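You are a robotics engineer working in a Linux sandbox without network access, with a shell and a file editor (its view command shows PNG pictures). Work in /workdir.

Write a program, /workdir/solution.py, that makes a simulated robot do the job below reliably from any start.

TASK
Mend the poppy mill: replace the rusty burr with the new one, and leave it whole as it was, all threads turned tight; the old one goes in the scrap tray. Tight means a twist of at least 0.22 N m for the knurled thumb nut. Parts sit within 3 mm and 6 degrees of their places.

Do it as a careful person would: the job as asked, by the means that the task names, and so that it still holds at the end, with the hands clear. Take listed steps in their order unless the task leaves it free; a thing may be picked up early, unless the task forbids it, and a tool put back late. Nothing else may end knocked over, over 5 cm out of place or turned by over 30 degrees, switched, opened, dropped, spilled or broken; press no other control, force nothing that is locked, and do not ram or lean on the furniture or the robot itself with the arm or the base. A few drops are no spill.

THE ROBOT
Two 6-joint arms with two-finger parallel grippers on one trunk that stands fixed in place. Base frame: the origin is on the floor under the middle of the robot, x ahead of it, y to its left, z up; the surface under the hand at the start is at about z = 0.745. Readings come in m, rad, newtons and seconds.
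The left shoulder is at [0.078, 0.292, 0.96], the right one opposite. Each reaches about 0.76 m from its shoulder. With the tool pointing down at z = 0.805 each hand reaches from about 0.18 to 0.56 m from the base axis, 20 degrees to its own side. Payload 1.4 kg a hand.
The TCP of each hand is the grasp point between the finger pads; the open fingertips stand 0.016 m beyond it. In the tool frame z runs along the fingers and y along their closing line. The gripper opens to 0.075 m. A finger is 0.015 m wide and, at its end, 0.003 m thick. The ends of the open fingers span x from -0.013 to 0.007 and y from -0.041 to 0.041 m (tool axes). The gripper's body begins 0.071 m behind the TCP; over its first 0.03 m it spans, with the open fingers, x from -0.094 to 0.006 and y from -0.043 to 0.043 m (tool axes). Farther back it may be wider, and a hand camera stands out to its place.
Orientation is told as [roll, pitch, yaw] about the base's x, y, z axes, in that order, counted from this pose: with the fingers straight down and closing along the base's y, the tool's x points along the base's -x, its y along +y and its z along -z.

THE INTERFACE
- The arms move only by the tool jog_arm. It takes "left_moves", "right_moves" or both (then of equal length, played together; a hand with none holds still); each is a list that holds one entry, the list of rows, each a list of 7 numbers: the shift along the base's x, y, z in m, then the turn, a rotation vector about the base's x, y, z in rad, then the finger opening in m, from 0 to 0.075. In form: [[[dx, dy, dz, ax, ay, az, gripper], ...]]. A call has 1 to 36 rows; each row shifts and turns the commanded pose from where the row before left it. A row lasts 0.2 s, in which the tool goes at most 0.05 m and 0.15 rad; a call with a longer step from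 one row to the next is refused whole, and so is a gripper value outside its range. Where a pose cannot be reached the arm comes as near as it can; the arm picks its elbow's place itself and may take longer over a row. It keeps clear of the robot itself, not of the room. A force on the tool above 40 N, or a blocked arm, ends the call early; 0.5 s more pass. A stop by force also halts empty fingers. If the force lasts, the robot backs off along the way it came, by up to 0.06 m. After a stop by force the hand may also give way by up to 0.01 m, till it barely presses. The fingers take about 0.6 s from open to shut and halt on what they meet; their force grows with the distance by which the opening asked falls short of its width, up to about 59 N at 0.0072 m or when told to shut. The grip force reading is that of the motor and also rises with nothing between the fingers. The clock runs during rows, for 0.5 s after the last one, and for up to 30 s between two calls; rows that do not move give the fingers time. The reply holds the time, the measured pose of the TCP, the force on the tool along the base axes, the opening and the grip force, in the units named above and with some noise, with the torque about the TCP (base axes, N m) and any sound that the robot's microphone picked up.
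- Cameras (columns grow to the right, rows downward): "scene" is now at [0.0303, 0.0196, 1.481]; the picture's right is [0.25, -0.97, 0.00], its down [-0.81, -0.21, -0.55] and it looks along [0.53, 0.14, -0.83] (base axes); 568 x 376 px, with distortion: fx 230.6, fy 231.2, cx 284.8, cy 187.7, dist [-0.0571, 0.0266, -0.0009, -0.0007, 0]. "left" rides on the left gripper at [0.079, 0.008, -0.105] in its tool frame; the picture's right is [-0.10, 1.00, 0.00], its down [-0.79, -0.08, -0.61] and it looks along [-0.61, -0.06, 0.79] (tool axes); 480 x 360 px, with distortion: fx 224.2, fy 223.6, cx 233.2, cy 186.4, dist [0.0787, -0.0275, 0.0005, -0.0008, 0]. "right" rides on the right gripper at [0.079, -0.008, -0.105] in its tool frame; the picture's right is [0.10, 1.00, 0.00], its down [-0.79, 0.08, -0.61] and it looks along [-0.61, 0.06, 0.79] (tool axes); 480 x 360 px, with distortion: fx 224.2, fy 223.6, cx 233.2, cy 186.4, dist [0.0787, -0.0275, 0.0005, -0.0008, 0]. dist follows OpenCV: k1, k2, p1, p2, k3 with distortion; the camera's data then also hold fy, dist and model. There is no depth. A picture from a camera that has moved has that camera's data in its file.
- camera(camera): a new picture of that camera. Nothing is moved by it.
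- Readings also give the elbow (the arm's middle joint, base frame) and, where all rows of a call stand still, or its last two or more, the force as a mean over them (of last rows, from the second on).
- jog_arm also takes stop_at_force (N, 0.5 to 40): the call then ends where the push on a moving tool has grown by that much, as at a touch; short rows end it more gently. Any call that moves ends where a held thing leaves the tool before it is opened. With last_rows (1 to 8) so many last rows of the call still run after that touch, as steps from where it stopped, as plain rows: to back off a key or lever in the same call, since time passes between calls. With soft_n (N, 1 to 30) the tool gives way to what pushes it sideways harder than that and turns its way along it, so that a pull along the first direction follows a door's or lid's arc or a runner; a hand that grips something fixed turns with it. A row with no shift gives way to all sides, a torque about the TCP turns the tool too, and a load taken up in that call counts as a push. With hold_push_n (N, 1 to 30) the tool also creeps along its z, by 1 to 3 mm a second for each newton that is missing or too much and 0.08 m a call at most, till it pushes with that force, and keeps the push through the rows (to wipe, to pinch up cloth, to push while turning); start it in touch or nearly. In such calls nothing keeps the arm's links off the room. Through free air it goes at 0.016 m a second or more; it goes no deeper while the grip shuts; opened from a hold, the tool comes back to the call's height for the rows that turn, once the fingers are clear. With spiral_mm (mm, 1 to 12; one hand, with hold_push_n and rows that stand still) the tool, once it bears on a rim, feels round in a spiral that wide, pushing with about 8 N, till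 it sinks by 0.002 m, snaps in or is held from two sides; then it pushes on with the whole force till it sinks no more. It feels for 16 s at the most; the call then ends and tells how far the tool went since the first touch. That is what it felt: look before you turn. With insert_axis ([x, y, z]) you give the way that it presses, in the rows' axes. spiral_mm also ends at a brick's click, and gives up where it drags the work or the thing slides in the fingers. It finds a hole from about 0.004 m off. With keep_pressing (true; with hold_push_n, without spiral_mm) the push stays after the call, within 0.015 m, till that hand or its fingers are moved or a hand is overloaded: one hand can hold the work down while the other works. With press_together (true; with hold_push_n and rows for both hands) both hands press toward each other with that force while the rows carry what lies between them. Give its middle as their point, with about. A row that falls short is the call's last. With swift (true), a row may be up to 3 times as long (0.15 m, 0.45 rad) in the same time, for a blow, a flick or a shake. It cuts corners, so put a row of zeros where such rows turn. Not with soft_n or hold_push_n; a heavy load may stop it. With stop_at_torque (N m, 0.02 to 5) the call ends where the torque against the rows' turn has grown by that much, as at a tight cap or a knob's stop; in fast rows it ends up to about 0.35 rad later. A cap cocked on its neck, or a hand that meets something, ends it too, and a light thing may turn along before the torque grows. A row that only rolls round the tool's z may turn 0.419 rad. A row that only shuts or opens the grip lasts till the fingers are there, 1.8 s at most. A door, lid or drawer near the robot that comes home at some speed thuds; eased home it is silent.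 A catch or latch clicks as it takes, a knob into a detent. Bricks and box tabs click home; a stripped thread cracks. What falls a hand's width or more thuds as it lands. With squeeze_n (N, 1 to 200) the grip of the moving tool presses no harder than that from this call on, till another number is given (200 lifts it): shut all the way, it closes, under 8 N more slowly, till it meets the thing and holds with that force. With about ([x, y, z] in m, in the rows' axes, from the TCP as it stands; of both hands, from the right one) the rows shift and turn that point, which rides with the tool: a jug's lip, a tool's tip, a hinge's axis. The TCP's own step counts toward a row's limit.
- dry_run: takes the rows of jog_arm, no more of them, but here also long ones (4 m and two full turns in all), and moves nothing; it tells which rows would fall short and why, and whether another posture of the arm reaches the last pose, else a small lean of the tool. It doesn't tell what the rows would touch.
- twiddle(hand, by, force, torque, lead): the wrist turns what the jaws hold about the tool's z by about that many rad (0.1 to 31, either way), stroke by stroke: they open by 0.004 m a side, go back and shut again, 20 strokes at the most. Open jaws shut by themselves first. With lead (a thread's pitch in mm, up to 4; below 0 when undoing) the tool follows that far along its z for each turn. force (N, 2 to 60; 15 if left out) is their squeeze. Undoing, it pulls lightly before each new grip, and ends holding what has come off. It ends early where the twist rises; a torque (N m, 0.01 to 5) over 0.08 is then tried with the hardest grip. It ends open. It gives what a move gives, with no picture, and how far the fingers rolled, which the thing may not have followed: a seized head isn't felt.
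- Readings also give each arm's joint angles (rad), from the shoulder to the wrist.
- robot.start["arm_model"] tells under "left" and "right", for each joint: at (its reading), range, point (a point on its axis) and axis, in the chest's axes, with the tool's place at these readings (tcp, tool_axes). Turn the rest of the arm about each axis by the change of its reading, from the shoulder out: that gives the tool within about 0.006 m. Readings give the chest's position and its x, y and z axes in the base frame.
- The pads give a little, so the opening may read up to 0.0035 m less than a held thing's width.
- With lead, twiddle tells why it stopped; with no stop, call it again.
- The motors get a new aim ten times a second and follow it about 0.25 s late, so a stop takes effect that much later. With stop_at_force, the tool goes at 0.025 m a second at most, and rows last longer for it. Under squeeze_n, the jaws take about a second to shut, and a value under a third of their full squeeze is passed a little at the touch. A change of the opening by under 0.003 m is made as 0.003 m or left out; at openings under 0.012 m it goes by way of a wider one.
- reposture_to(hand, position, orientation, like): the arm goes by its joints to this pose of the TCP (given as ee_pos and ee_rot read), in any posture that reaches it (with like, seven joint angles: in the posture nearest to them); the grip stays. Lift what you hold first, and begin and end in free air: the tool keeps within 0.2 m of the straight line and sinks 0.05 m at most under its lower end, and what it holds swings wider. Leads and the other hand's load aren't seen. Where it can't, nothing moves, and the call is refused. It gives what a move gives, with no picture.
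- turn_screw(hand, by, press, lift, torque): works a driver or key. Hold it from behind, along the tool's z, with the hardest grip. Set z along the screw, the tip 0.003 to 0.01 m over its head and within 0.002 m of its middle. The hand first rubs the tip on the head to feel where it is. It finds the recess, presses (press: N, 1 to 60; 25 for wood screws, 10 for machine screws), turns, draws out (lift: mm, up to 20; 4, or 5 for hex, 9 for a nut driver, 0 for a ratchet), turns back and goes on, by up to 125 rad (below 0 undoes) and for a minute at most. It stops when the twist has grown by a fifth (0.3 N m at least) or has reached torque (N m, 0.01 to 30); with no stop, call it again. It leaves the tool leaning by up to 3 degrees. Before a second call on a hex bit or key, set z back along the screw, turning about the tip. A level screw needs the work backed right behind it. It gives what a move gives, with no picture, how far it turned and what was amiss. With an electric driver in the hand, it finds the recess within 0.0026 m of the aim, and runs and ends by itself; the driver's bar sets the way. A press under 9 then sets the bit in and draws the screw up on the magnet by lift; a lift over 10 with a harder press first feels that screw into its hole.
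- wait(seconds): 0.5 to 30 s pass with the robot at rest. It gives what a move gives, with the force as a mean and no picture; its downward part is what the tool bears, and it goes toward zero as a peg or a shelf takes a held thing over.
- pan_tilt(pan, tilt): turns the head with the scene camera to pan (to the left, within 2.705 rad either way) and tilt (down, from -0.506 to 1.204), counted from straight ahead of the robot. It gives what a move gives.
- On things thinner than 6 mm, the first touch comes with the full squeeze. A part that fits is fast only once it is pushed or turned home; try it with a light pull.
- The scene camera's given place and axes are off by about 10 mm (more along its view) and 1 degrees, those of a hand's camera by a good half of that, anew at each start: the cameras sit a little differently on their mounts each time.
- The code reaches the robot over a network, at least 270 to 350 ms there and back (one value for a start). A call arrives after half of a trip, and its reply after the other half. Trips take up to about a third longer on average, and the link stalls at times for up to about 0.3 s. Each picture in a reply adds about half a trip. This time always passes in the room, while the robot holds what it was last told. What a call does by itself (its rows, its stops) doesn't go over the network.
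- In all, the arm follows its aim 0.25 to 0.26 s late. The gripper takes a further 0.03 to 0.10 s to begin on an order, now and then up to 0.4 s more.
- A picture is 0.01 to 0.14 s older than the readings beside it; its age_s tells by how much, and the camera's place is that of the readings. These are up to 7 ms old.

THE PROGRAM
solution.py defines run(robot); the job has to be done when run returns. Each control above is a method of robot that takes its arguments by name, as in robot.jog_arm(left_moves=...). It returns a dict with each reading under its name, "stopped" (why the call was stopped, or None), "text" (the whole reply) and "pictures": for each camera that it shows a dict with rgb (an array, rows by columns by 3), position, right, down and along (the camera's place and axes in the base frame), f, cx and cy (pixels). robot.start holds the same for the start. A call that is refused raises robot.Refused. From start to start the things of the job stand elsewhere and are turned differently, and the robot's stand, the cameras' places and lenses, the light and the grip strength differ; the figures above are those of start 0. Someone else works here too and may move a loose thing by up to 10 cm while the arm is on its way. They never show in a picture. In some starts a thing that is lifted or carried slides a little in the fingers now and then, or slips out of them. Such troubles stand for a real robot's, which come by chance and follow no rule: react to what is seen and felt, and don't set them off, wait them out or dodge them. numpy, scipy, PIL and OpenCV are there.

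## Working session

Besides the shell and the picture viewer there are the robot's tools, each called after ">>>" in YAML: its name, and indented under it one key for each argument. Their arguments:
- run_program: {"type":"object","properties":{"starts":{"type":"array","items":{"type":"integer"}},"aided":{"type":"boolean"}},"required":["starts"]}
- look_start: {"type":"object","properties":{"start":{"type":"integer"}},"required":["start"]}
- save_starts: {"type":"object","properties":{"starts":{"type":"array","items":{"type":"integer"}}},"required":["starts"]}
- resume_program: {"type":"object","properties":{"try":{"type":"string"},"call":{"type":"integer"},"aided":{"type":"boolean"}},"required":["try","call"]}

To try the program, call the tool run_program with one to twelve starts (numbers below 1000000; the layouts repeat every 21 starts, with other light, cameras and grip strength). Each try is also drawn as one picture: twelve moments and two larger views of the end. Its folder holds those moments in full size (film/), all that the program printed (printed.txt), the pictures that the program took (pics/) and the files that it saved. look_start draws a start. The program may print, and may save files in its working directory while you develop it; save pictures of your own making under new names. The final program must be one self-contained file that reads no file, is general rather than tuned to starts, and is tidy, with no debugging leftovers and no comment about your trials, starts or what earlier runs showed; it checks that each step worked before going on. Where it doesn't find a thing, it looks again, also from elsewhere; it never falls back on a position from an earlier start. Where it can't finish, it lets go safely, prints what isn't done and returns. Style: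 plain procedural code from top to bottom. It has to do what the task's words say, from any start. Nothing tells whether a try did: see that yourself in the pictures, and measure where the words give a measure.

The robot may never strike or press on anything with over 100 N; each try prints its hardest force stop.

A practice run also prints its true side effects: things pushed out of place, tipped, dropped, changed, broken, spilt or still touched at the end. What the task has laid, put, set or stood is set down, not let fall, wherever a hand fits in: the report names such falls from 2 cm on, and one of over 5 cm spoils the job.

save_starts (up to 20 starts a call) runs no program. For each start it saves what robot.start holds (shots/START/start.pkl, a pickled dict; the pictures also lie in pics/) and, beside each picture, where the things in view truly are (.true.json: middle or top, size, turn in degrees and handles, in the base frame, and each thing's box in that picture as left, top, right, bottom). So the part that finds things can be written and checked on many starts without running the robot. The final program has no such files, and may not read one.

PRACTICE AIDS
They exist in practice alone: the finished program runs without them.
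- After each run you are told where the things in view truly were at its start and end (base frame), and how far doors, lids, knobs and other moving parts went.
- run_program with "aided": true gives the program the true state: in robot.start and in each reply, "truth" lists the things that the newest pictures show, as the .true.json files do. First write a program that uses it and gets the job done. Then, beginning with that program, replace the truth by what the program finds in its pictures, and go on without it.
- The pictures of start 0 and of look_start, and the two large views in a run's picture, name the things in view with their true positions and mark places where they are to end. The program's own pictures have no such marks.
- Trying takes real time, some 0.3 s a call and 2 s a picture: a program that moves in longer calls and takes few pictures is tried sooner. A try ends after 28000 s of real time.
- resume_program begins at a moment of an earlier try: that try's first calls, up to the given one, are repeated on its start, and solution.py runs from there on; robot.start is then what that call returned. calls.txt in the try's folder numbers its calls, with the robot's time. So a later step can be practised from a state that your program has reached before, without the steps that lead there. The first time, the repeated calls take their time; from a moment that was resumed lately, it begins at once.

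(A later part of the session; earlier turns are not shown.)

```bash
cd /workdir; cat > mont.py <<'E'
import sys,cv2,numpy as np
def mont(files,out,cols=3,scale=1.0,crop=None,label=True):
    ims=[]
    for f in files:
        im=cv2.imread(f) if isinstance(f,str) else f
        if crop: im=im[crop[1]:crop[3],crop[0]:crop[2]]
        im=cv2.resize(im,None,fx=scale,fy=scale,interpolation=cv2.INTER_CUBIC)
        if label and isinstance(f,str): cv2.putText(im,f[-32:],(2,12),0,0.4,(0,255,255),1)
        ims.append(im)
    h=max(i.shape[0] for i in ims);w=max(i.shape[1] for i in ims)
    rows=(len(ims)+cols-1)//cols
    M=np.zeros((rows*h,cols*w,3),np.uint8)
    for k,i in enumerate(ims):
        M[k//cols*h:k//cols*h+i.shape[0],k%cols*w:k%cols*w+i.shape[1]]=i
    cv2.imwrite(out,M)
if __name__=='__main__':
    mont(sys.argv[4:],sys.argv[1],int(sys.argv[2]),float(sys.argv[3]))
E
mkdir -p v; python3 mont.py v/a.png 3 1 shots/{1,2,3,4,5,6,7,8,9}/pics/000_scene.png
```

```text
(no output)
```

View /workdir/v/a.png

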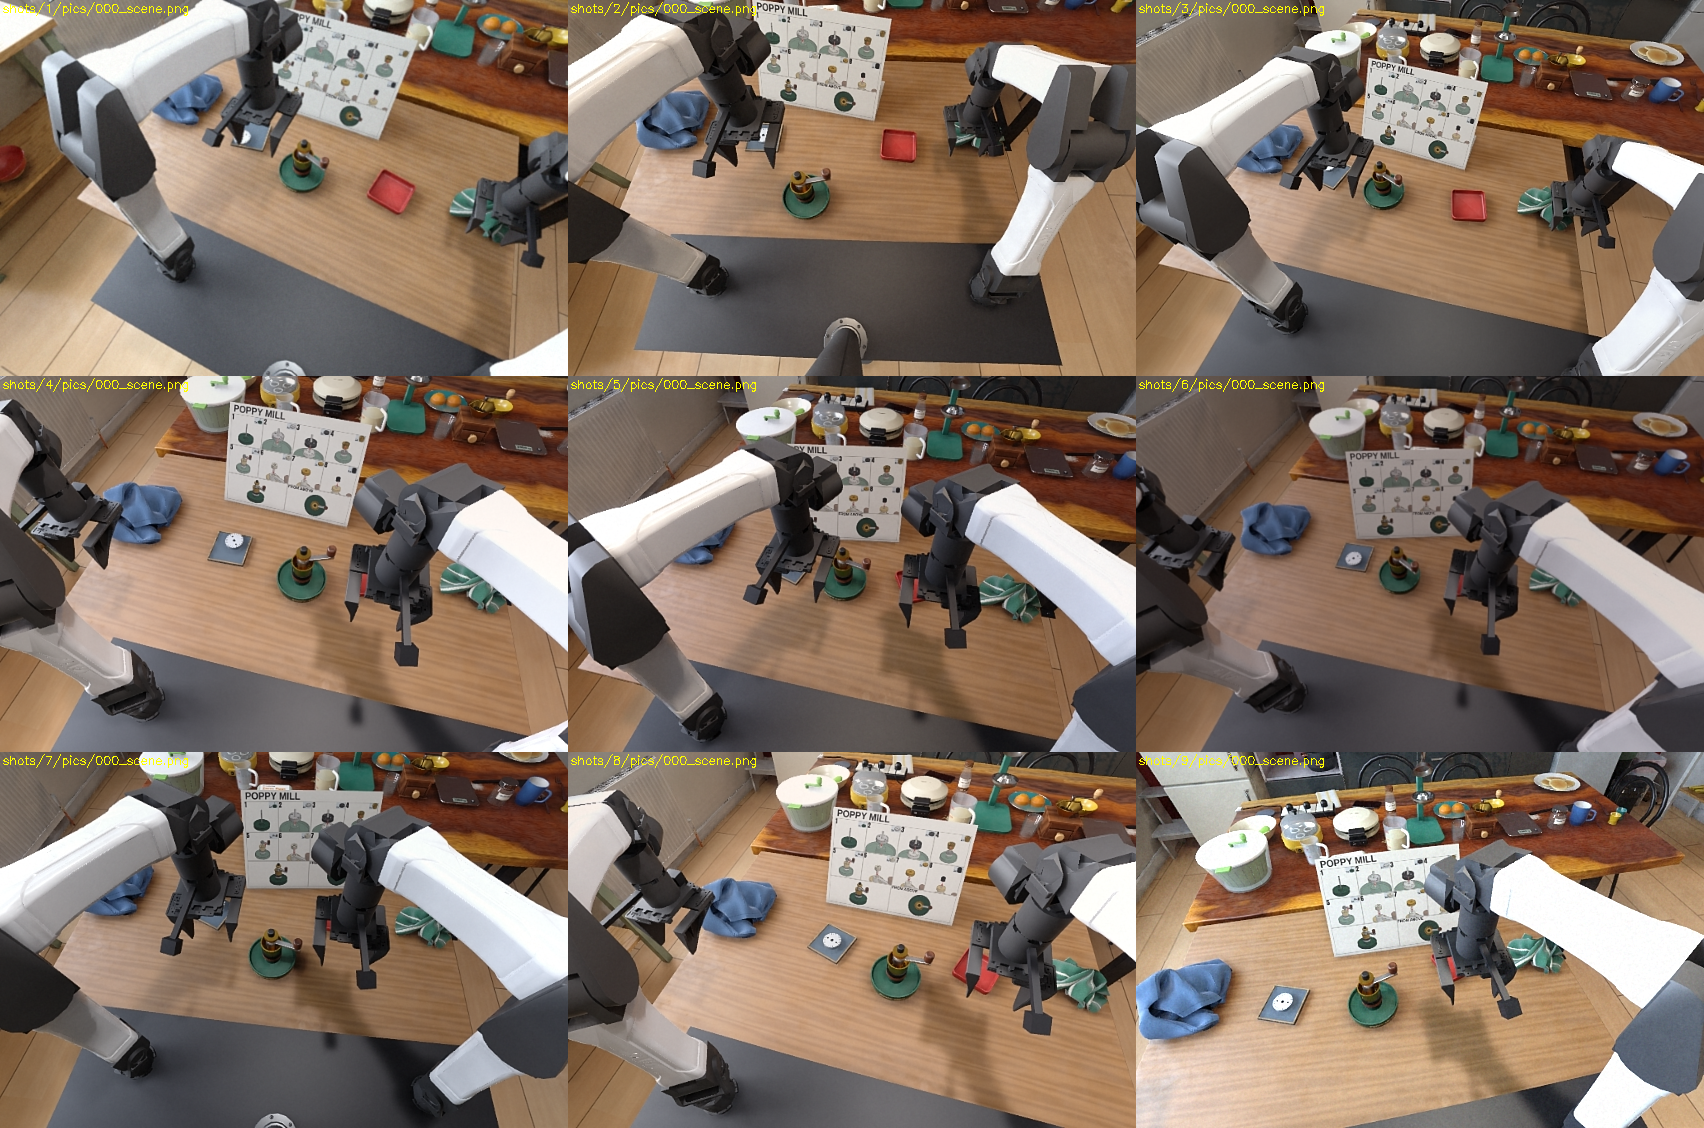

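```bash
cd /workdir; cat > lib0.py <<'E'
import numpy as np, cv2, pickle, time
from scipy.spatial.transform import Rotation as Rot
np.set_printoptions(precision=4, suppress=True, linewidth=160)
R0=np.diag([-1.,1.,-1.])
def rpy2R(r): return Rot.from_euler('xyz',r).as_matrix()@R0
def R2rpy(R): return Rot.from_matrix(R@R0.T).as_euler('xyz')
S={}
def init(robot):
    S['robot']=robot; S['r']=robot.start; S['log']=[]
    for h in ('left','right'):
        S[h]=dict(p=np.array(robot.start[h+'_ee_pos']),R=rpy2R(robot.start[h+'_ee_rot']),g=robot.start[h+'_width'])
def note(r,h,tag=''):
    S['r']=r
    c=S[h]
    print(f"{tag} t={r['time_s']:.1f} {h} p={np.array(r[h+'_ee_pos'])} cmd-p={(c['p']-r[h+'_ee_pos'])*1000} rot={np.array(r[h+'_ee_rot'])} cmd={R2rpy(c['R'])} F={r[h+'_wrist_force']} T={r[h+'_ft_torque']} w={r[h+'_width']} gf={r[h+'_grasp_force']} stop={r['stopped']} pics={list(r.get('pictures',{}))}")
def move(h,p=None,rpy=None,g=None,step=0.03,astep=0.12,hold=0,tag='',**kw):
    c=S[h]
    p=c['p'] if p is None else np.array(p,float)
    R=c['R'] if rpy is None else rpy2R(rpy)
    g=c['g'] if g is None else g
    d=p-c['p']; a=Rot.from_matrix(R@c['R'].T).as_rotvec()
    n=max(1,int(np.ceil(max(np.linalg.norm(d)/step,np.linalg.norm(a)/astep))))
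    rows=[list(d/n)+list(a/n)+[g]]*n+[[0,0,0,0,0,0,g]]*hold
    for i in range(0,len(rows),36):
        r=S['robot'].jog_arm(**{h+'_moves':[[[float(x) for x in w] for w in rows[i:i+36]]]},**kw)
    c.update(p=p,R=R,g=g); note(r,h,tag)
    return r
def snap(cam,name):
    r=S['robot'].camera(camera=cam)
    pic=r['pictures'][cam]
    cv2.imwrite(name+'.png',pic['rgb'][:,:,::-1])
    pickle.dump(r,open(name+'.pkl','wb'))
    return r
E
cat > solution.py <<'E'
import sys,os
sys.path.insert(0,'/workdir')
print(os.getcwd(), os.listdir('.'))
from lib0 import *
def run(robot):
    init(robot)
    print([m for m in dir(robot) if not m.startswith('_')])
    r=move('left',[0.30,0.165,0.98],[0,0,0]); print(r['text']); print(r.keys())
    r=move('left',[0.40,0.165,0.98],[0,0,0]); snap('left','a1')
    r=move('left',[0.44,0.165,0.94],[0,0,0]); r=snap('left','a2'); print(r['text'])
    r=move('left',[0.44,0.165,1.0],[0,0,0])
    r=move('left',[0.58,0.18,0.97],[0,-0.6,0]); snap('left','c1')
    r=move('left',[0.58,0.10,0.97],[0,-0.6,0]); snap('left','c2')
    r=move('left',[0.58,0.10,0.90],[0,-0.6,0]); snap('left','c3')
    r=move('left',[0.58,0.10,1.0],[0,-0.6,0])
    snap('scene','s1')
E
```

```text
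(no output)
```

>>> run_program:
  starts: [0]
  aided: true

```text
start 0: the program ran to its end; ended at 15 s after 14 calls; force stops 0; side effects: none; picture: runs/003_start0/film.png
truly, at the start (base frame, m): poppy mill foot middle [0.441, 0.165, 0.821], turned -83.0 degrees; new burr middle [0.528, 0.369, 0.757], turned -105.0 degrees; dark runner middle [0.441, 0.165, 0.809], turned -83.0 degrees; brass hopper middle [0.441, 0.165, 0.837], turned -83.0 degrees; mill crank middle [0.445, 0.131, 0.868], turned -83.0 degrees; thrust collar middle [0.441, 0.165, 0.867], turned -83.0 degrees; knurled thumb nut middle [0.441, 0.165, 0.88], turned -83.0 degrees; axle cap middle [0.441, 0.165, 0.896], turned -83.0 degrees; rusty burr middle [0.441, 0.165, 0.793], turned -83.0 degrees; scrap top [0.543, -0.088, 0.749], turned -113.0 degrees; serviette middle [0.544, -0.363, 0.766], its own corners [[0.512, -0.341, 0.746], [0.521, -0.447, 0.746], [0.634, -0.363, 0.757], [0.534, -0.266, 0.746]], 22% lying open; scrap tray middle [0.543, -0.088, 0.756], turned -113.0 degrees; spares board middle [0.528, 0.369, 0.75], turned -105.0 degrees
truly, at the end (base frame, m): poppy mill foot middle [0.441, 0.165, 0.821], turned -83.0 degrees; dark runner middle [0.441, 0.165, 0.809], turned -83.0 degrees; brass hopper middle [0.441, 0.165, 0.837], turned -83.0 degrees; mill crank middle [0.445, 0.131, 0.868], turned -83.0 degrees; knurled thumb nut middle [0.441, 0.165, 0.88], turned -83.0 degrees; axle cap middle [0.441, 0.165, 0.896], turned -83.0 degrees; rusty burr middle [0.441, 0.165, 0.793], turned -83.0 degrees; scrap top [0.543, -0.088, 0.749], turned -113.0 degrees; serviette middle [0.544, -0.363, 0.766], its own corners [[0.512, -0.341,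 0.746], [0.521, -0.447, 0.746], [0.634, -0.363, 0.757], [0.534, -0.266, 0.746]], 22% lying open; mill leaflet middle [0.756, 0.094, 0.878], turned -91.0 degrees; scrap tray middle [0.543, -0.088, 0.756], turned -113.0 degrees; spares board middle [0.528, 0.369, 0.75], turned -105.0 degrees
left_ee_pos: [0.2973, 0.1679, 0.9869]
left_ee_rot: [-0.009, 0.005, -0.005]
left_wrist_force: [0.5, 0.9, 1.4]
left_ft_torque: [-0.02, 0.08, -0.02]
left_width: 0.075
left_grasp_force: 0.0
left_joint angles: [0.435, 0.148, 0.0, 1.641, 1.354, 1.56, 0.429]
left_elbow: [0.1132, 0.2749, 1.2209]
right_ee_pos: [0.3974, -0.2973, 0.8837]
right_ee_rot: [0.009, -0.005, 0.016]
right_wrist_force: [0.4, 0.2, 0.1]
right_ft_torque: [-0.01, -0.01, 0.01]
right_width: 0.075
right_grasp_force: 0.0
right_joint angles: [0.005, 0.464, 0.0, 1.634, 1.037, 1.562, -0.01]
right_elbow: [0.198, -0.2989, 1.1958]
left joints allow a turn about the tool's z of: [2.618, -1.571]
chest position: [0.0001, 0.0, 0.9598]
chest axes: [[1.0, 0.0, 0.0], [0.0, 1.0, 0.0], [0.0, 0.0, 1.0]]
head pan, tilt: [0.251, 0.988]
dict_keys(['stopped', 'text', 'time_s', 'left_ee_pos', 'left_ee_rot', 'left_wrist_force', 'left_ft_torque', 'left_width', 'left_grasp_force', 'left_joint angles', 'left_elbow', 'right_ee_pos', 'right_ee_rot', 'right_wrist_force', 'right_ft_torque', 'right_width', 'right_grasp_force', 'right_joint angles', 'right_elbow', "left joints allow a turn about the tool's z of", 'chest position', 'chest axes', 'head pan, tilt', 'truth', 'pictures'])
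 t=2.7 left p=[0.4026 0.1613 0.9816] cmd-p=[-2.6  3.7 -1.6] rot=[-0.017 -0.026  0.012] cmd=[0. 0. 0.] F=[-4.7, 1.0, -3.2] T=[-0.07, 0.02, 0.04] w=0.075 gf=0.1 stop=None pics=[]
 t=4.5 left p=[0.4316 0.1638 0.9411] cmd-p=[ 8.4  1.2 -1.1] rot=[0.    0.023 0.009] cmd=[0. 0. 0.] F=[-7.7, 2.3, -3.2] T=[-0.06, 0.12, 0.03] w=0.075 gf=0.0 stop=None pics=[]
taken
 t=6.3 left p=[0.4406 0.1613 0.9695] cmd-p=[-0.6  3.7 30.5] rot=[-0.016 -0.024  0.005] cmd=[0. 0. 0.] F=[-7.1, 1.6, -2.3] T=[-0.07, -0.09, 0.03] w=0.075 gf=0.0 stop=None pics=[]
 t=8.3 left p=[0.5745 0.1745 0.923 ] cmd-p=[ 5.5  5.5 47. ] rot=[-0.002 -0.557  0.   ] cmd=[ 0.  -0.6  0. ] F=[7.4, -2.6, 0.8] T=[-0.08, 0.12, -0.04] w=0.075 gf=0.1 stop=None pics=[]
 t=10.2 left p=[0.5809 0.0977 0.943 ] cmd-p=[-0.9  2.3 27. ] rot=[-0.026 -0.625 -0.01 ] cmd=[ 0.  -0.6  0. ] F=[-8.8, 4.1, -3.1] T=[0.03, -0.08, -0.04] w=0.075 gf=0.0 stop=None pics=[]
 t=12.2 left p=[0.5743 0.0999 0.8829] cmd-p=[ 5.7  0.1 17.1] rot=[-0.009 -0.599 -0.005] cmd=[ 0.  -0.6  0. ] F=[1.1, -0.4, 1.9] T=[0.03, 0.08, -0.06] w=0.075 gf=0.0 stop=None pics=[]
 t=14.3 left p=[0.5851 0.0955 0.985 ] cmd-p=[-5.1  4.5 15. ] rot=[-0.045 -0.665  0.016] cmd=[ 0.  -0.6  0. ] F=[-8.4, 4.6, -2.6] T=[-0.04, -0.01, -0.05] w=0.075 gf=0.0 stop=None pics=[]
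```

```bash
cd /workdir; ls -R runs/003_start0 | head -50; cat runs/003_start0/calls.txt; head -c 3000 runs/003_start0/printed.txt
```

```text
runs/003_start0:
a1.pkl
a1.png
a2.pkl
a2.png
c1.pkl
c1.png
c2.pkl
c2.png
c3.pkl
c3.png
calls.txt
film
film.png
pics
printed.txt
s1.pkl
s1.png
solution.py

runs/003_start0/film:
00_0s.png
01_0s.png
02_6s.png
03_6s.png
04_6s.png
05_12s.png
06_12s.png
07_15s.png
08_15s.png
09_15s.png
10_15s.png
11_15s.png

runs/003_start0/pics:
000_left.json
000_left.png
000_right.json
000_right.png
000_scene.json
000_scene.png
003_left.json
003_left.png
005_left.json
005_left.png
009_left.json
009_left.png
011_left.json
011_left.png
014_left.json
1 1.1 s jog_arm
2 2.7 s jog_arm
3 3.0 s camera
4 4.5 s jog_arm
5 4.8 s camera
6 6.3 s jog_arm
7 8.3 s jog_arm
8 8.6 s camera
9 10.2 s jog_arm
10 10.6 s camera
11 12.2 s jog_arm
12 12.5 s camera
13 14.3 s jog_arm
14 14.6 s camera
/workdir/runs/003_start0 ['.link', 'solution.py', 'printed.txt', 'pics']
['Refused', 'start']
 t=1.1 left p=[0.2973 0.1679 0.9869] cmd-p=[ 2.7 -2.9 -6.9] rot=[-0.009  0.005 -0.005] cmd=[0. 0. 0.] F=[0.5, 0.9, 1.4] T=[-0.02, 0.08, -0.02] w=0.075 gf=0.0 stop=None pics=[]
time_s: 1.1
left_ee_pos: [0.2973, 0.1679, 0.9869]
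left_ee_rot: [-0.009, 0.005, -0.005]
left_wrist_force: [0.5, 0.9, 1.4]
left_ft_torque: [-0.02, 0.08, -0.02]
left_width: 0.075
left_grasp_force: 0.0
left_joint angles: [0.435, 0.148, 0.0, 1.641, 1.354, 1.56, 0.429]
left_elbow: [0.1132, 0.2749, 1.2209]
right_ee_pos: [0.3974, -0.2973, 0.8837]
right_ee_rot: [0.009, -0.005, 0.016]
right_wrist_force: [0.4, 0.2, 0.1]
right_ft_torque: [-0.01, -0.01, 0.01]
right_width: 0.075
right_grasp_force: 0.0
right_joint angles: [0.005, 0.464, 0.0, 1.634, 1.037, 1.562, -0.01]
right_elbow: [0.198, -0.2989, 1.1958]
left joints allow a turn about the tool's z of: [2.618, -1.571]
chest position: [0.0001, 0.0, 0.9598]
chest axes: [[1.0, 0.0, 0.0], [0.0, 1.0, 0.0], [0.0, 0.0, 1.0]]
head pan, tilt: [0.251, 0.988]
dict_keys(['stopped', 'text', 'time_s', 'left_ee_pos', 'left_ee_rot', 'left_wrist_force', 'left_ft_torque', 'left_width', 'left_grasp_force', 'left_joint angles', 'left_elbow', 'right_ee_pos', 'right_ee_rot', 'right_wrist_force', 'right_ft_torque', 'right_width', 'right_grasp_force', 'right_joint angles', 'right_elbow', "left joints allow a turn about the tool's z of", 'chest position', 'chest axes', 'head pan, tilt', 'truth', 'pictures'])
 t=2.7 left p=[0.4026 0.1613 0.9816] cmd-p=[-2.6  3.7 -1.6] rot=[-0.017 -0.026  0.012] cmd=[0. 0. 0.] F=[-4.7, 1.0, -3.2] T=[-0.07, 0.02, 0.04] w=0.075 gf=0.1 stop=None pics=[]
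 t=4.5 left p=[0.4316 0.1638 0.9411] cmd-p=[ 8.4  1.2 -1.1] rot=[0.    0.023 0.009] cmd=[0. 0. 0.] F=[-7.7, 2.3, -3.2] T=[-0.06, 0.12, 0.03] w=0.075 gf=0.0 stop=None pics=[]
taken
 t=6.3 left p=[0.4406 0.1613 0.9695] cmd-p=[-0.6  3.7 30.5] rot=[-0.016 -0.024  0.005] cmd=[0. 0. 0.] F=[-7.1, 1.6, -2.3] T=[-0.07, -0.09, 0.03] w=0.075 gf=0.0 stop=None pics=[]
 t=8.3 left p=[0.5745 0.1745 0.923 ] cmd-p=[ 5.5  5.5 47. ] rot=[-0.002 -0.557  0.   ] cmd=[ 0.  -0.6  0. ] F=[7.4, -2.6, 0.8] T=[-0.08, 0.12, -0.04] w=0.075 gf=0.1 stop=None pics=[]
 t=10.2 left p=[0.5809 0.0977 0.943 ] cmd-p=[-0.9  2.3 27. ] rot=[-0.026 -0.625 -0.01 ] cmd=[ 0.  -0.6  0. ] F=[-8.8, 4.1, -3.1] T=[0.03, -0.08, -0.04] w=0.075 gf=0.0 stop=None pics=[]
 t=12.2 left p=[0.5743 0.0999 0.8829] cmd-p=[ 5.7  0.1 17.1] rot=[-0.009 -0.599 -0.005] cmd=[ 0.  -0.6  0. ] F=[1.1, -0.4, 1.9] T=[0.03, 0.08, -0.06] w=0.075 gf=0.0 stop=None pics=[]
 t=14.3 left p=[0.5851 0.0955 0.985 ] cmd-p=[-5.1  4.5 15. ] rot=[-0.045 -0.665  0.016] cmd=[ 0.  -0.6  0. ] F=[-8.4, 4.6, -2.6] T=[-0.04, -0.01, -0.05] w=0.075 gf=0.0 stop=None pics=[]
```

View /workdir/runs/003_start0/film.png

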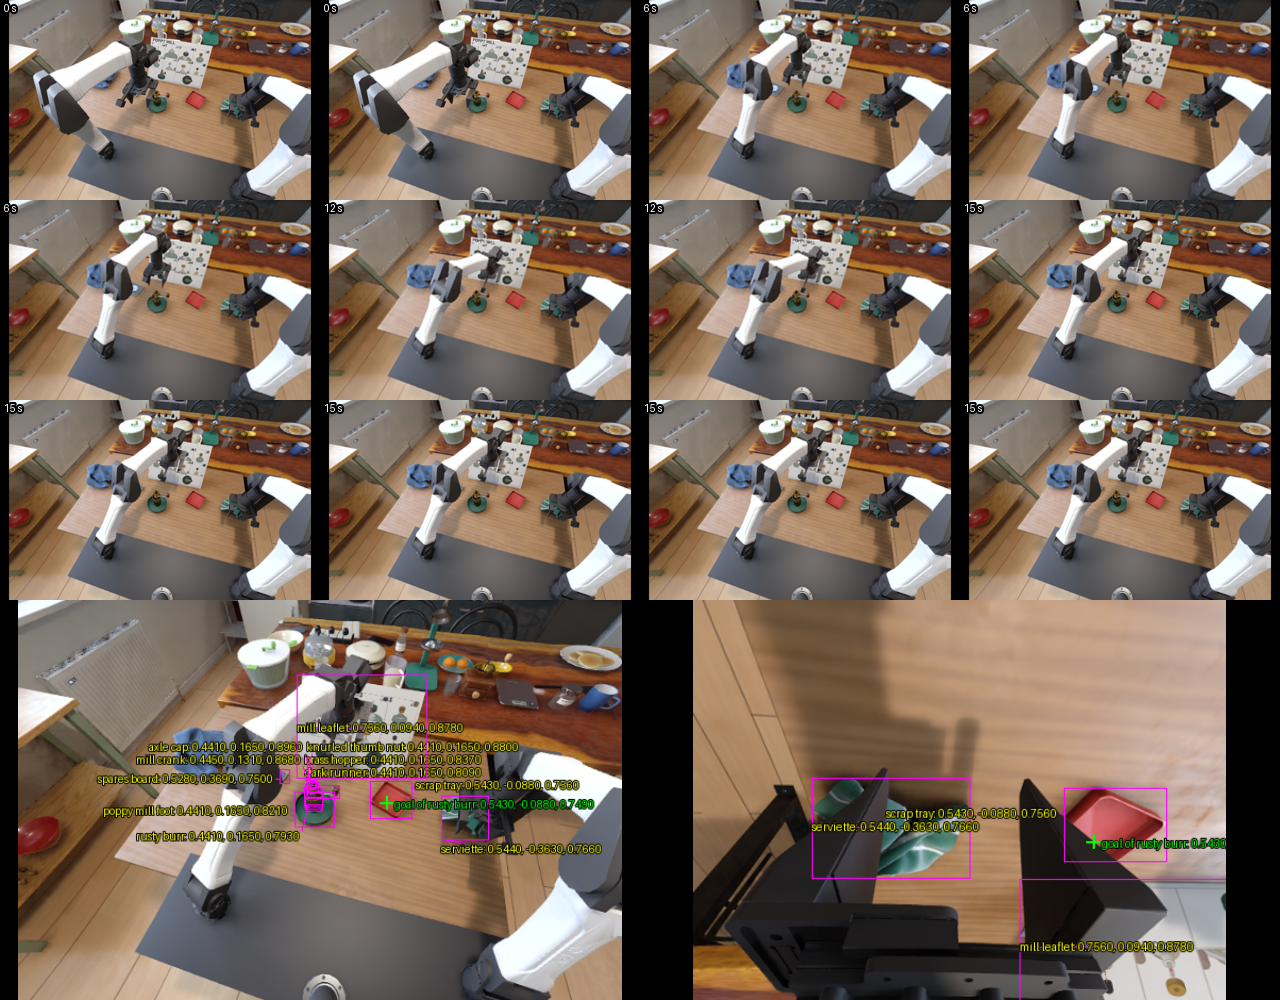

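```bash
cd /workdir; python3 - <<'E'
import cv2
from mont import mont
d='runs/003_start0/'
mont([cv2.rotate(cv2.imread(d+n+'.png'),cv2.ROTATE_180) for n in ['a1','a2','c1','c2','c3']],'v/a.png',3,1.3)
E
```

```text
(no output)
```

View /workdir/v/a.png

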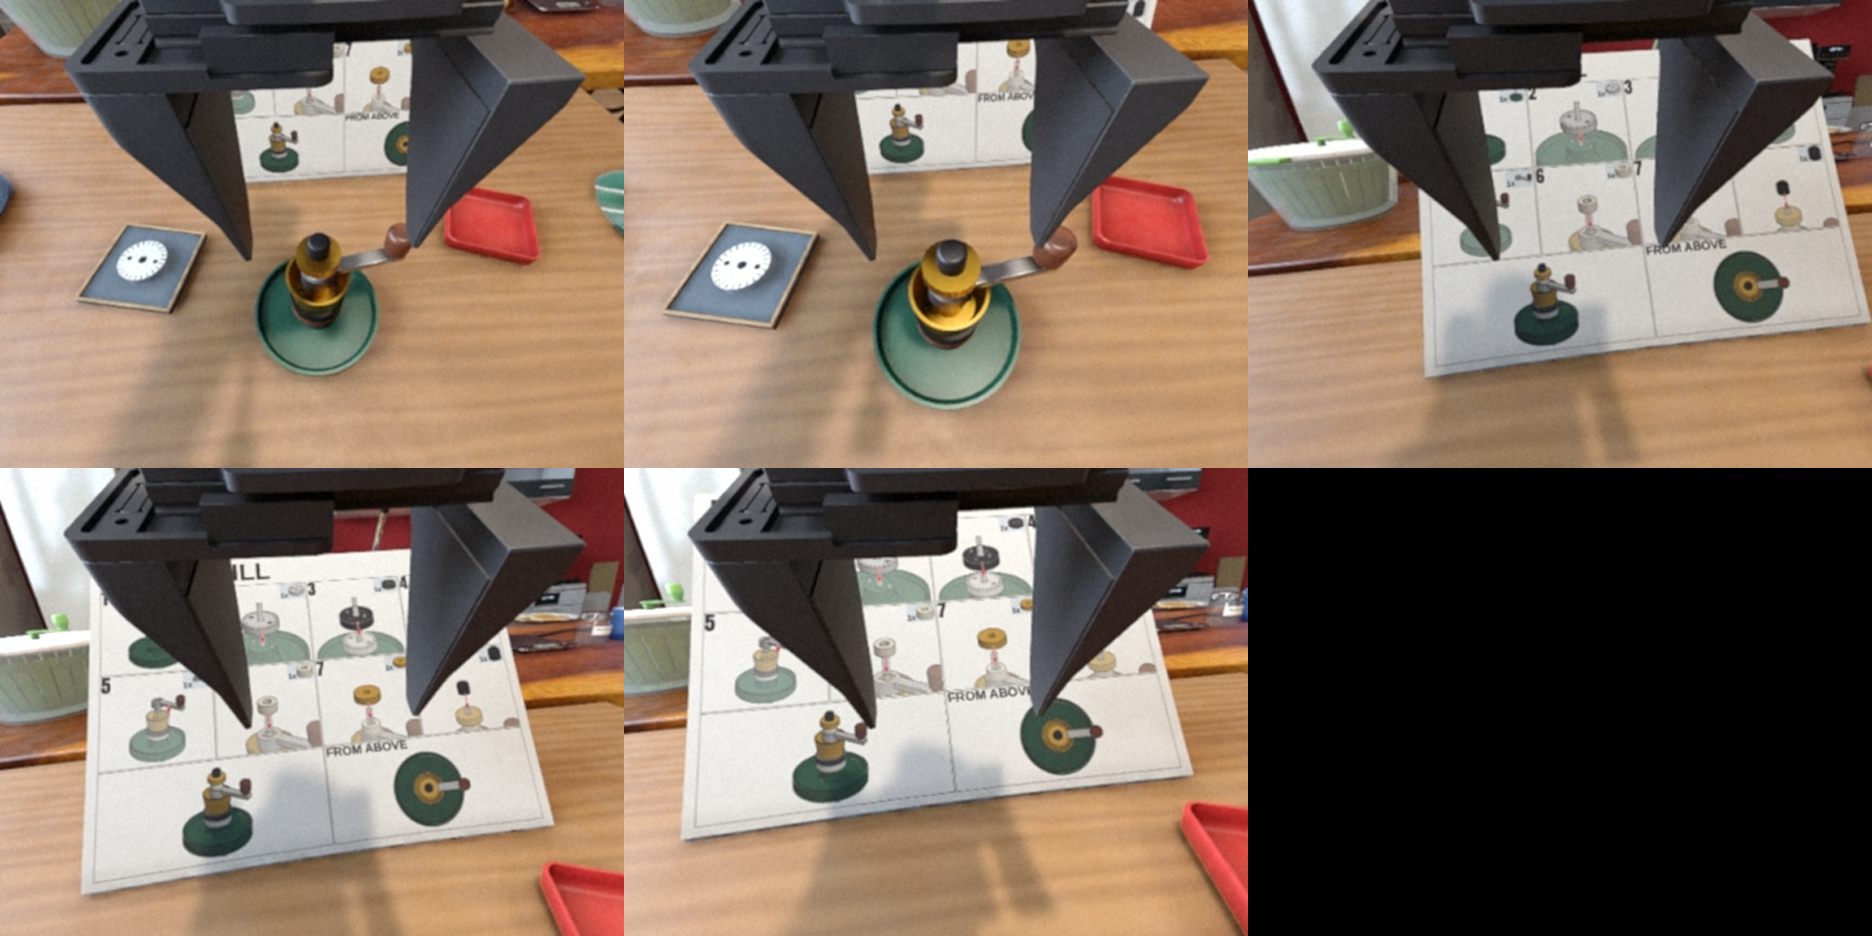

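```bash
cd /workdir; cat >> lib0.py <<'E'
KNOWN=('time_s','left_','right_','chest','head pan','left joints','right joints')
def extra(r):
    return ' | '.join(l for l in r['text'].split('\n') if not l.startswith(KNOWN))
def raw(h,rows,tag='',**kw):
    p0=np.array(S['r'][h+'_ee_pos']); q0=np.array(S['r'][h+'_joint angles'])
    r=S['robot'].jog_arm(**{h+'_moves':[[[float(x) for x in w] for w in rows]]},**kw)
    S['r']=r
    a=np.sum(np.array(rows),0)
    print(f"{tag} t={r['time_s']:.1f} cmd={a[:3]*1000} {a[3:6]} got={(np.array(r[h+'_ee_pos'])-p0)*1000} p={np.array(r[h+'_ee_pos'])} rot={r[h+'_ee_rot']} dq={np.array(r[h+'_joint angles'])-q0} F={r[h+'_wrist_force']} {r['stopped']} {extra(r)}")
    return r
E
cat > solution.py <<'E'
import sys,os
sys.path.insert(0,'/workdir')
from lib0 import *
def run(robot):
    init(robot)
    h='left'; g=0.075
    Z=[0,0,0,0,0,0,g]
    r=move('left',[0.40,0.25,0.93],[0,0,0]); print(extra(r))
    for i in range(3): raw(h,[Z],'zero')
    raw(h,[Z]*10,'zero10')
    r=robot.wait(seconds=2); note(r,h,'wait')
    for ax in range(3):
        for sgn in (1,-1):
            for i in range(8):
                w=list(Z); w[ax]=sgn*0.002
                raw(h,[w],f'ax{ax}')
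    for ax in range(3):
        for sgn in (1,-1,1,-1):
            w=list(Z); w[ax]=sgn*0.002
            raw(h,[w]*10,f'long ax{ax}')
            raw(h,[Z]*3,'zero')
E
```

```text
(no output)
```

>>> run_program:
  starts: [0]
  aided: true

```text
start 0: the program ran to its end; ended at 112 s after 78 calls; force stops 0; side effects: none; picture: runs/004_start0/film.png
truly, at the start (base frame, m): poppy mill foot middle [0.441, 0.165, 0.821], turned -83.0 degrees; new burr middle [0.528, 0.369, 0.757], turned -105.0 degrees; dark runner middle [0.441, 0.165, 0.809], turned -83.0 degrees; brass hopper middle [0.441, 0.165, 0.837], turned -83.0 degrees; mill crank middle [0.445, 0.131, 0.868], turned -83.0 degrees; thrust collar middle [0.441, 0.165, 0.867], turned -83.0 degrees; knurled thumb nut middle [0.441, 0.165, 0.88], turned -83.0 degrees; axle cap middle [0.441, 0.165, 0.896], turned -83.0 degrees; rusty burr middle [0.441, 0.165, 0.793], turned -83.0 degrees; scrap top [0.543, -0.088, 0.749], turned -113.0 degrees; serviette middle [0.544, -0.363, 0.766], its own corners [[0.512, -0.341, 0.746], [0.521, -0.447, 0.746], [0.634, -0.363, 0.757], [0.534, -0.266, 0.746]], 22% lying open; scrap tray middle [0.543, -0.088, 0.756], turned -113.0 degrees; spares board middle [0.528, 0.369, 0.75], turned -105.0 degrees
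truly, at the end (base frame, m): poppy mill foot middle [0.441, 0.165, 0.821], turned -83.0 degrees; new burr middle [0.528, 0.369, 0.757], turned -105.0 degrees; dark runner middle [0.441, 0.165, 0.809], turned -83.0 degrees; brass hopper middle [0.441, 0.165, 0.837], turned -83.0 degrees; mill crank middle [0.445, 0.131, 0.868], turned -83.0 degrees; thrust collar middle [0.441, 0.165, 0.867], turned -83.0 degrees; knurled thumb nut middle [0.441, 0.165, 0.88], turned -83.0 degrees; axle cap middle [0.441, 0.165, 0.896], turned -83.0 degrees; rusty burr middle [0.441, 0.165, 0.793], turned -83.0 degrees; scrap top [0.543, -0.088, 0.749], turned -113.0 degrees; serviette middle [0.544, -0.363, 0.766], its own corners [[0.512, -0.341, 0.746], [0.521, -0.447, 0.746], [0.634, -0.363, 0.757], [0.534, -0.266, 0.746]], 22% lying open; spares board middle [0.528, 0.369, 0.75], turned -105.0 degrees; scrap tray middle [0.543, -0.088, 0.756], turned -113.0 degrees; mill leaflet middle [0.756, 0.094, 0.878], turned -91.0 degrees
   0.    0.035] F=[2.9, 0.5, -0.2] None 
zero t=86.1 cmd=[0. 0. 0.] [0. 0. 0.] got=[ 0.  -0.2  0. ] p=[0.3989 0.2518 0.9249] rot=[-0.002, 0.023, 0.0] dq=[0. 0. 0. 0. 0. 0. 0.] F=[1.8, 0.5, 0.3] None 
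long ax1 t=88.9 cmd=[ 0. 20.  0.] [0. 0. 0.] got=[ 1.5 14.   0.1] p=[0.4004 0.2658 0.925 ] rot=[-0.002, 0.023, 0.004] dq=[-0.037 -0.001  0.     0.001  0.     0.    -0.033] F=[6.1, -1.3, 1.3] None 
zero t=90.3 cmd=[0. 0. 0.] [0. 0. 0.] got=[0.  0.2 0. ] p=[0.4004 0.266  0.925 ] rot=[-0.002, 0.023, 0.004] dq=[ 0.     0.     0.     0.     0.     0.    -0.002] F=[4.6, -2.0, 1.3] None 
long ax1 t=93.2 cmd=[  0. -20.   0.] [0. 0. 0.] got=[ -1.4 -13.    0.1] p=[0.399  0.253  0.9251] rot=[-0.002, 0.023, 0.0] dq=[0.033 0.    0.    0.    0.    0.    0.031] F=[1.8, 0.3, -1.2] None 
zero t=94.6 cmd=[0. 0. 0.] [0. 0. 0.] got=[ 0.  -0.3  0.1] p=[0.399  0.2527 0.9252] rot=[-0.002, 0.023, 0.002] dq=[0.    0.    0.    0.    0.    0.    0.002] F=[1.7, 0.9, -0.9] None 
long ax2 t=97.4 cmd=[ 0.  0. 20.] [0. 0. 0.] got=[-0.8 -0.5 13.9] p=[0.3982 0.2522 0.9391] rot=[0.0, 0.03, 0.002] dq=[ 0.002 -0.002  0.    -0.052  0.06   0.     0.002] F=[-0.4, 1.6, -3.2] None 
zero t=98.9 cmd=[0. 0. 0.] [0. 0. 0.] got=[-0.5  0.   0.4] p=[0.3977 0.2522 0.9395] rot=[0.0, 0.031, 0.002] dq=[ 0.     0.     0.    -0.002  0.003  0.     0.   ] F=[-0.6, 0.8, -3.4] None 
long ax2 t=101.8 cmd=[  0.   0. -20.] [0. 0. 0.] got=[  3.5  -0.6 -10.8] p=[0.4012 0.2516 0.9287] rot=[-0.002, 0.012, 0.002] dq=[ 0.002  0.     0.     0.039 -0.058  0.     0.   ] F=[5.5, 0.0, 1.6] None 
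zero t=103.2 cmd=[0. 0. 0.] [0. 0. 0.] got=[ 0.3 -0.1 -0.2] p=[0.4015 0.2515 0.9285] rot=[-0.002, 0.011, 0.0] dq=[ 0.     0.     0.     0.001 -0.001  0.     0.   ] F=[4.2, -0.3, 1.4] None 
long ax2 t=106.0 cmd=[ 0.  0. 20.] [0. 0. 0.] got=[-3.3  0.3 11.6] p=[0.3982 0.2518 0.9401] rot=[0.0, 0.028, 0.0] dq=[ 0.     0.     0.    -0.042  0.057  0.     0.   ] F=[-1.1, 0.4, -3.0] None 
zero t=107.5 cmd=[0. 0. 0.] [0. 0. 0.] got=[-0.4  0.   0.4] p=[0.3978 0.2518 0.9405] rot=[0.0, 0.028, 0.0] dq=[0.    0.    0.    0.    0.004 0.    0.   ] F=[-0.8, 0.3, -3.9] None 
long ax2 t=110.3 cmd=[  0.   0. -20.] [0. 0. 0.] got=[  2.9  -0.5 -11.8] p=[0.4007 0.2513 0.9287] rot=[-0.002, 0.014, 0.0] dq=[ 0.     0.     0.     0.044 -0.058  0.     0.   ] F=[5.1, -0.1, 1.3] None 
zero t=111.7 cmd=[0. 0. 0.] [0. 0. 0.] got=[ 0.4 -0.2 -0.1] p=[0.4011 0.2511 0.9286] rot=[-0.002, 0.012, 0.0] dq=[ 0.     0.     0.     0.    -0.003  0.     0.   ] F=[5.0, -0.1, 1.0] None
```

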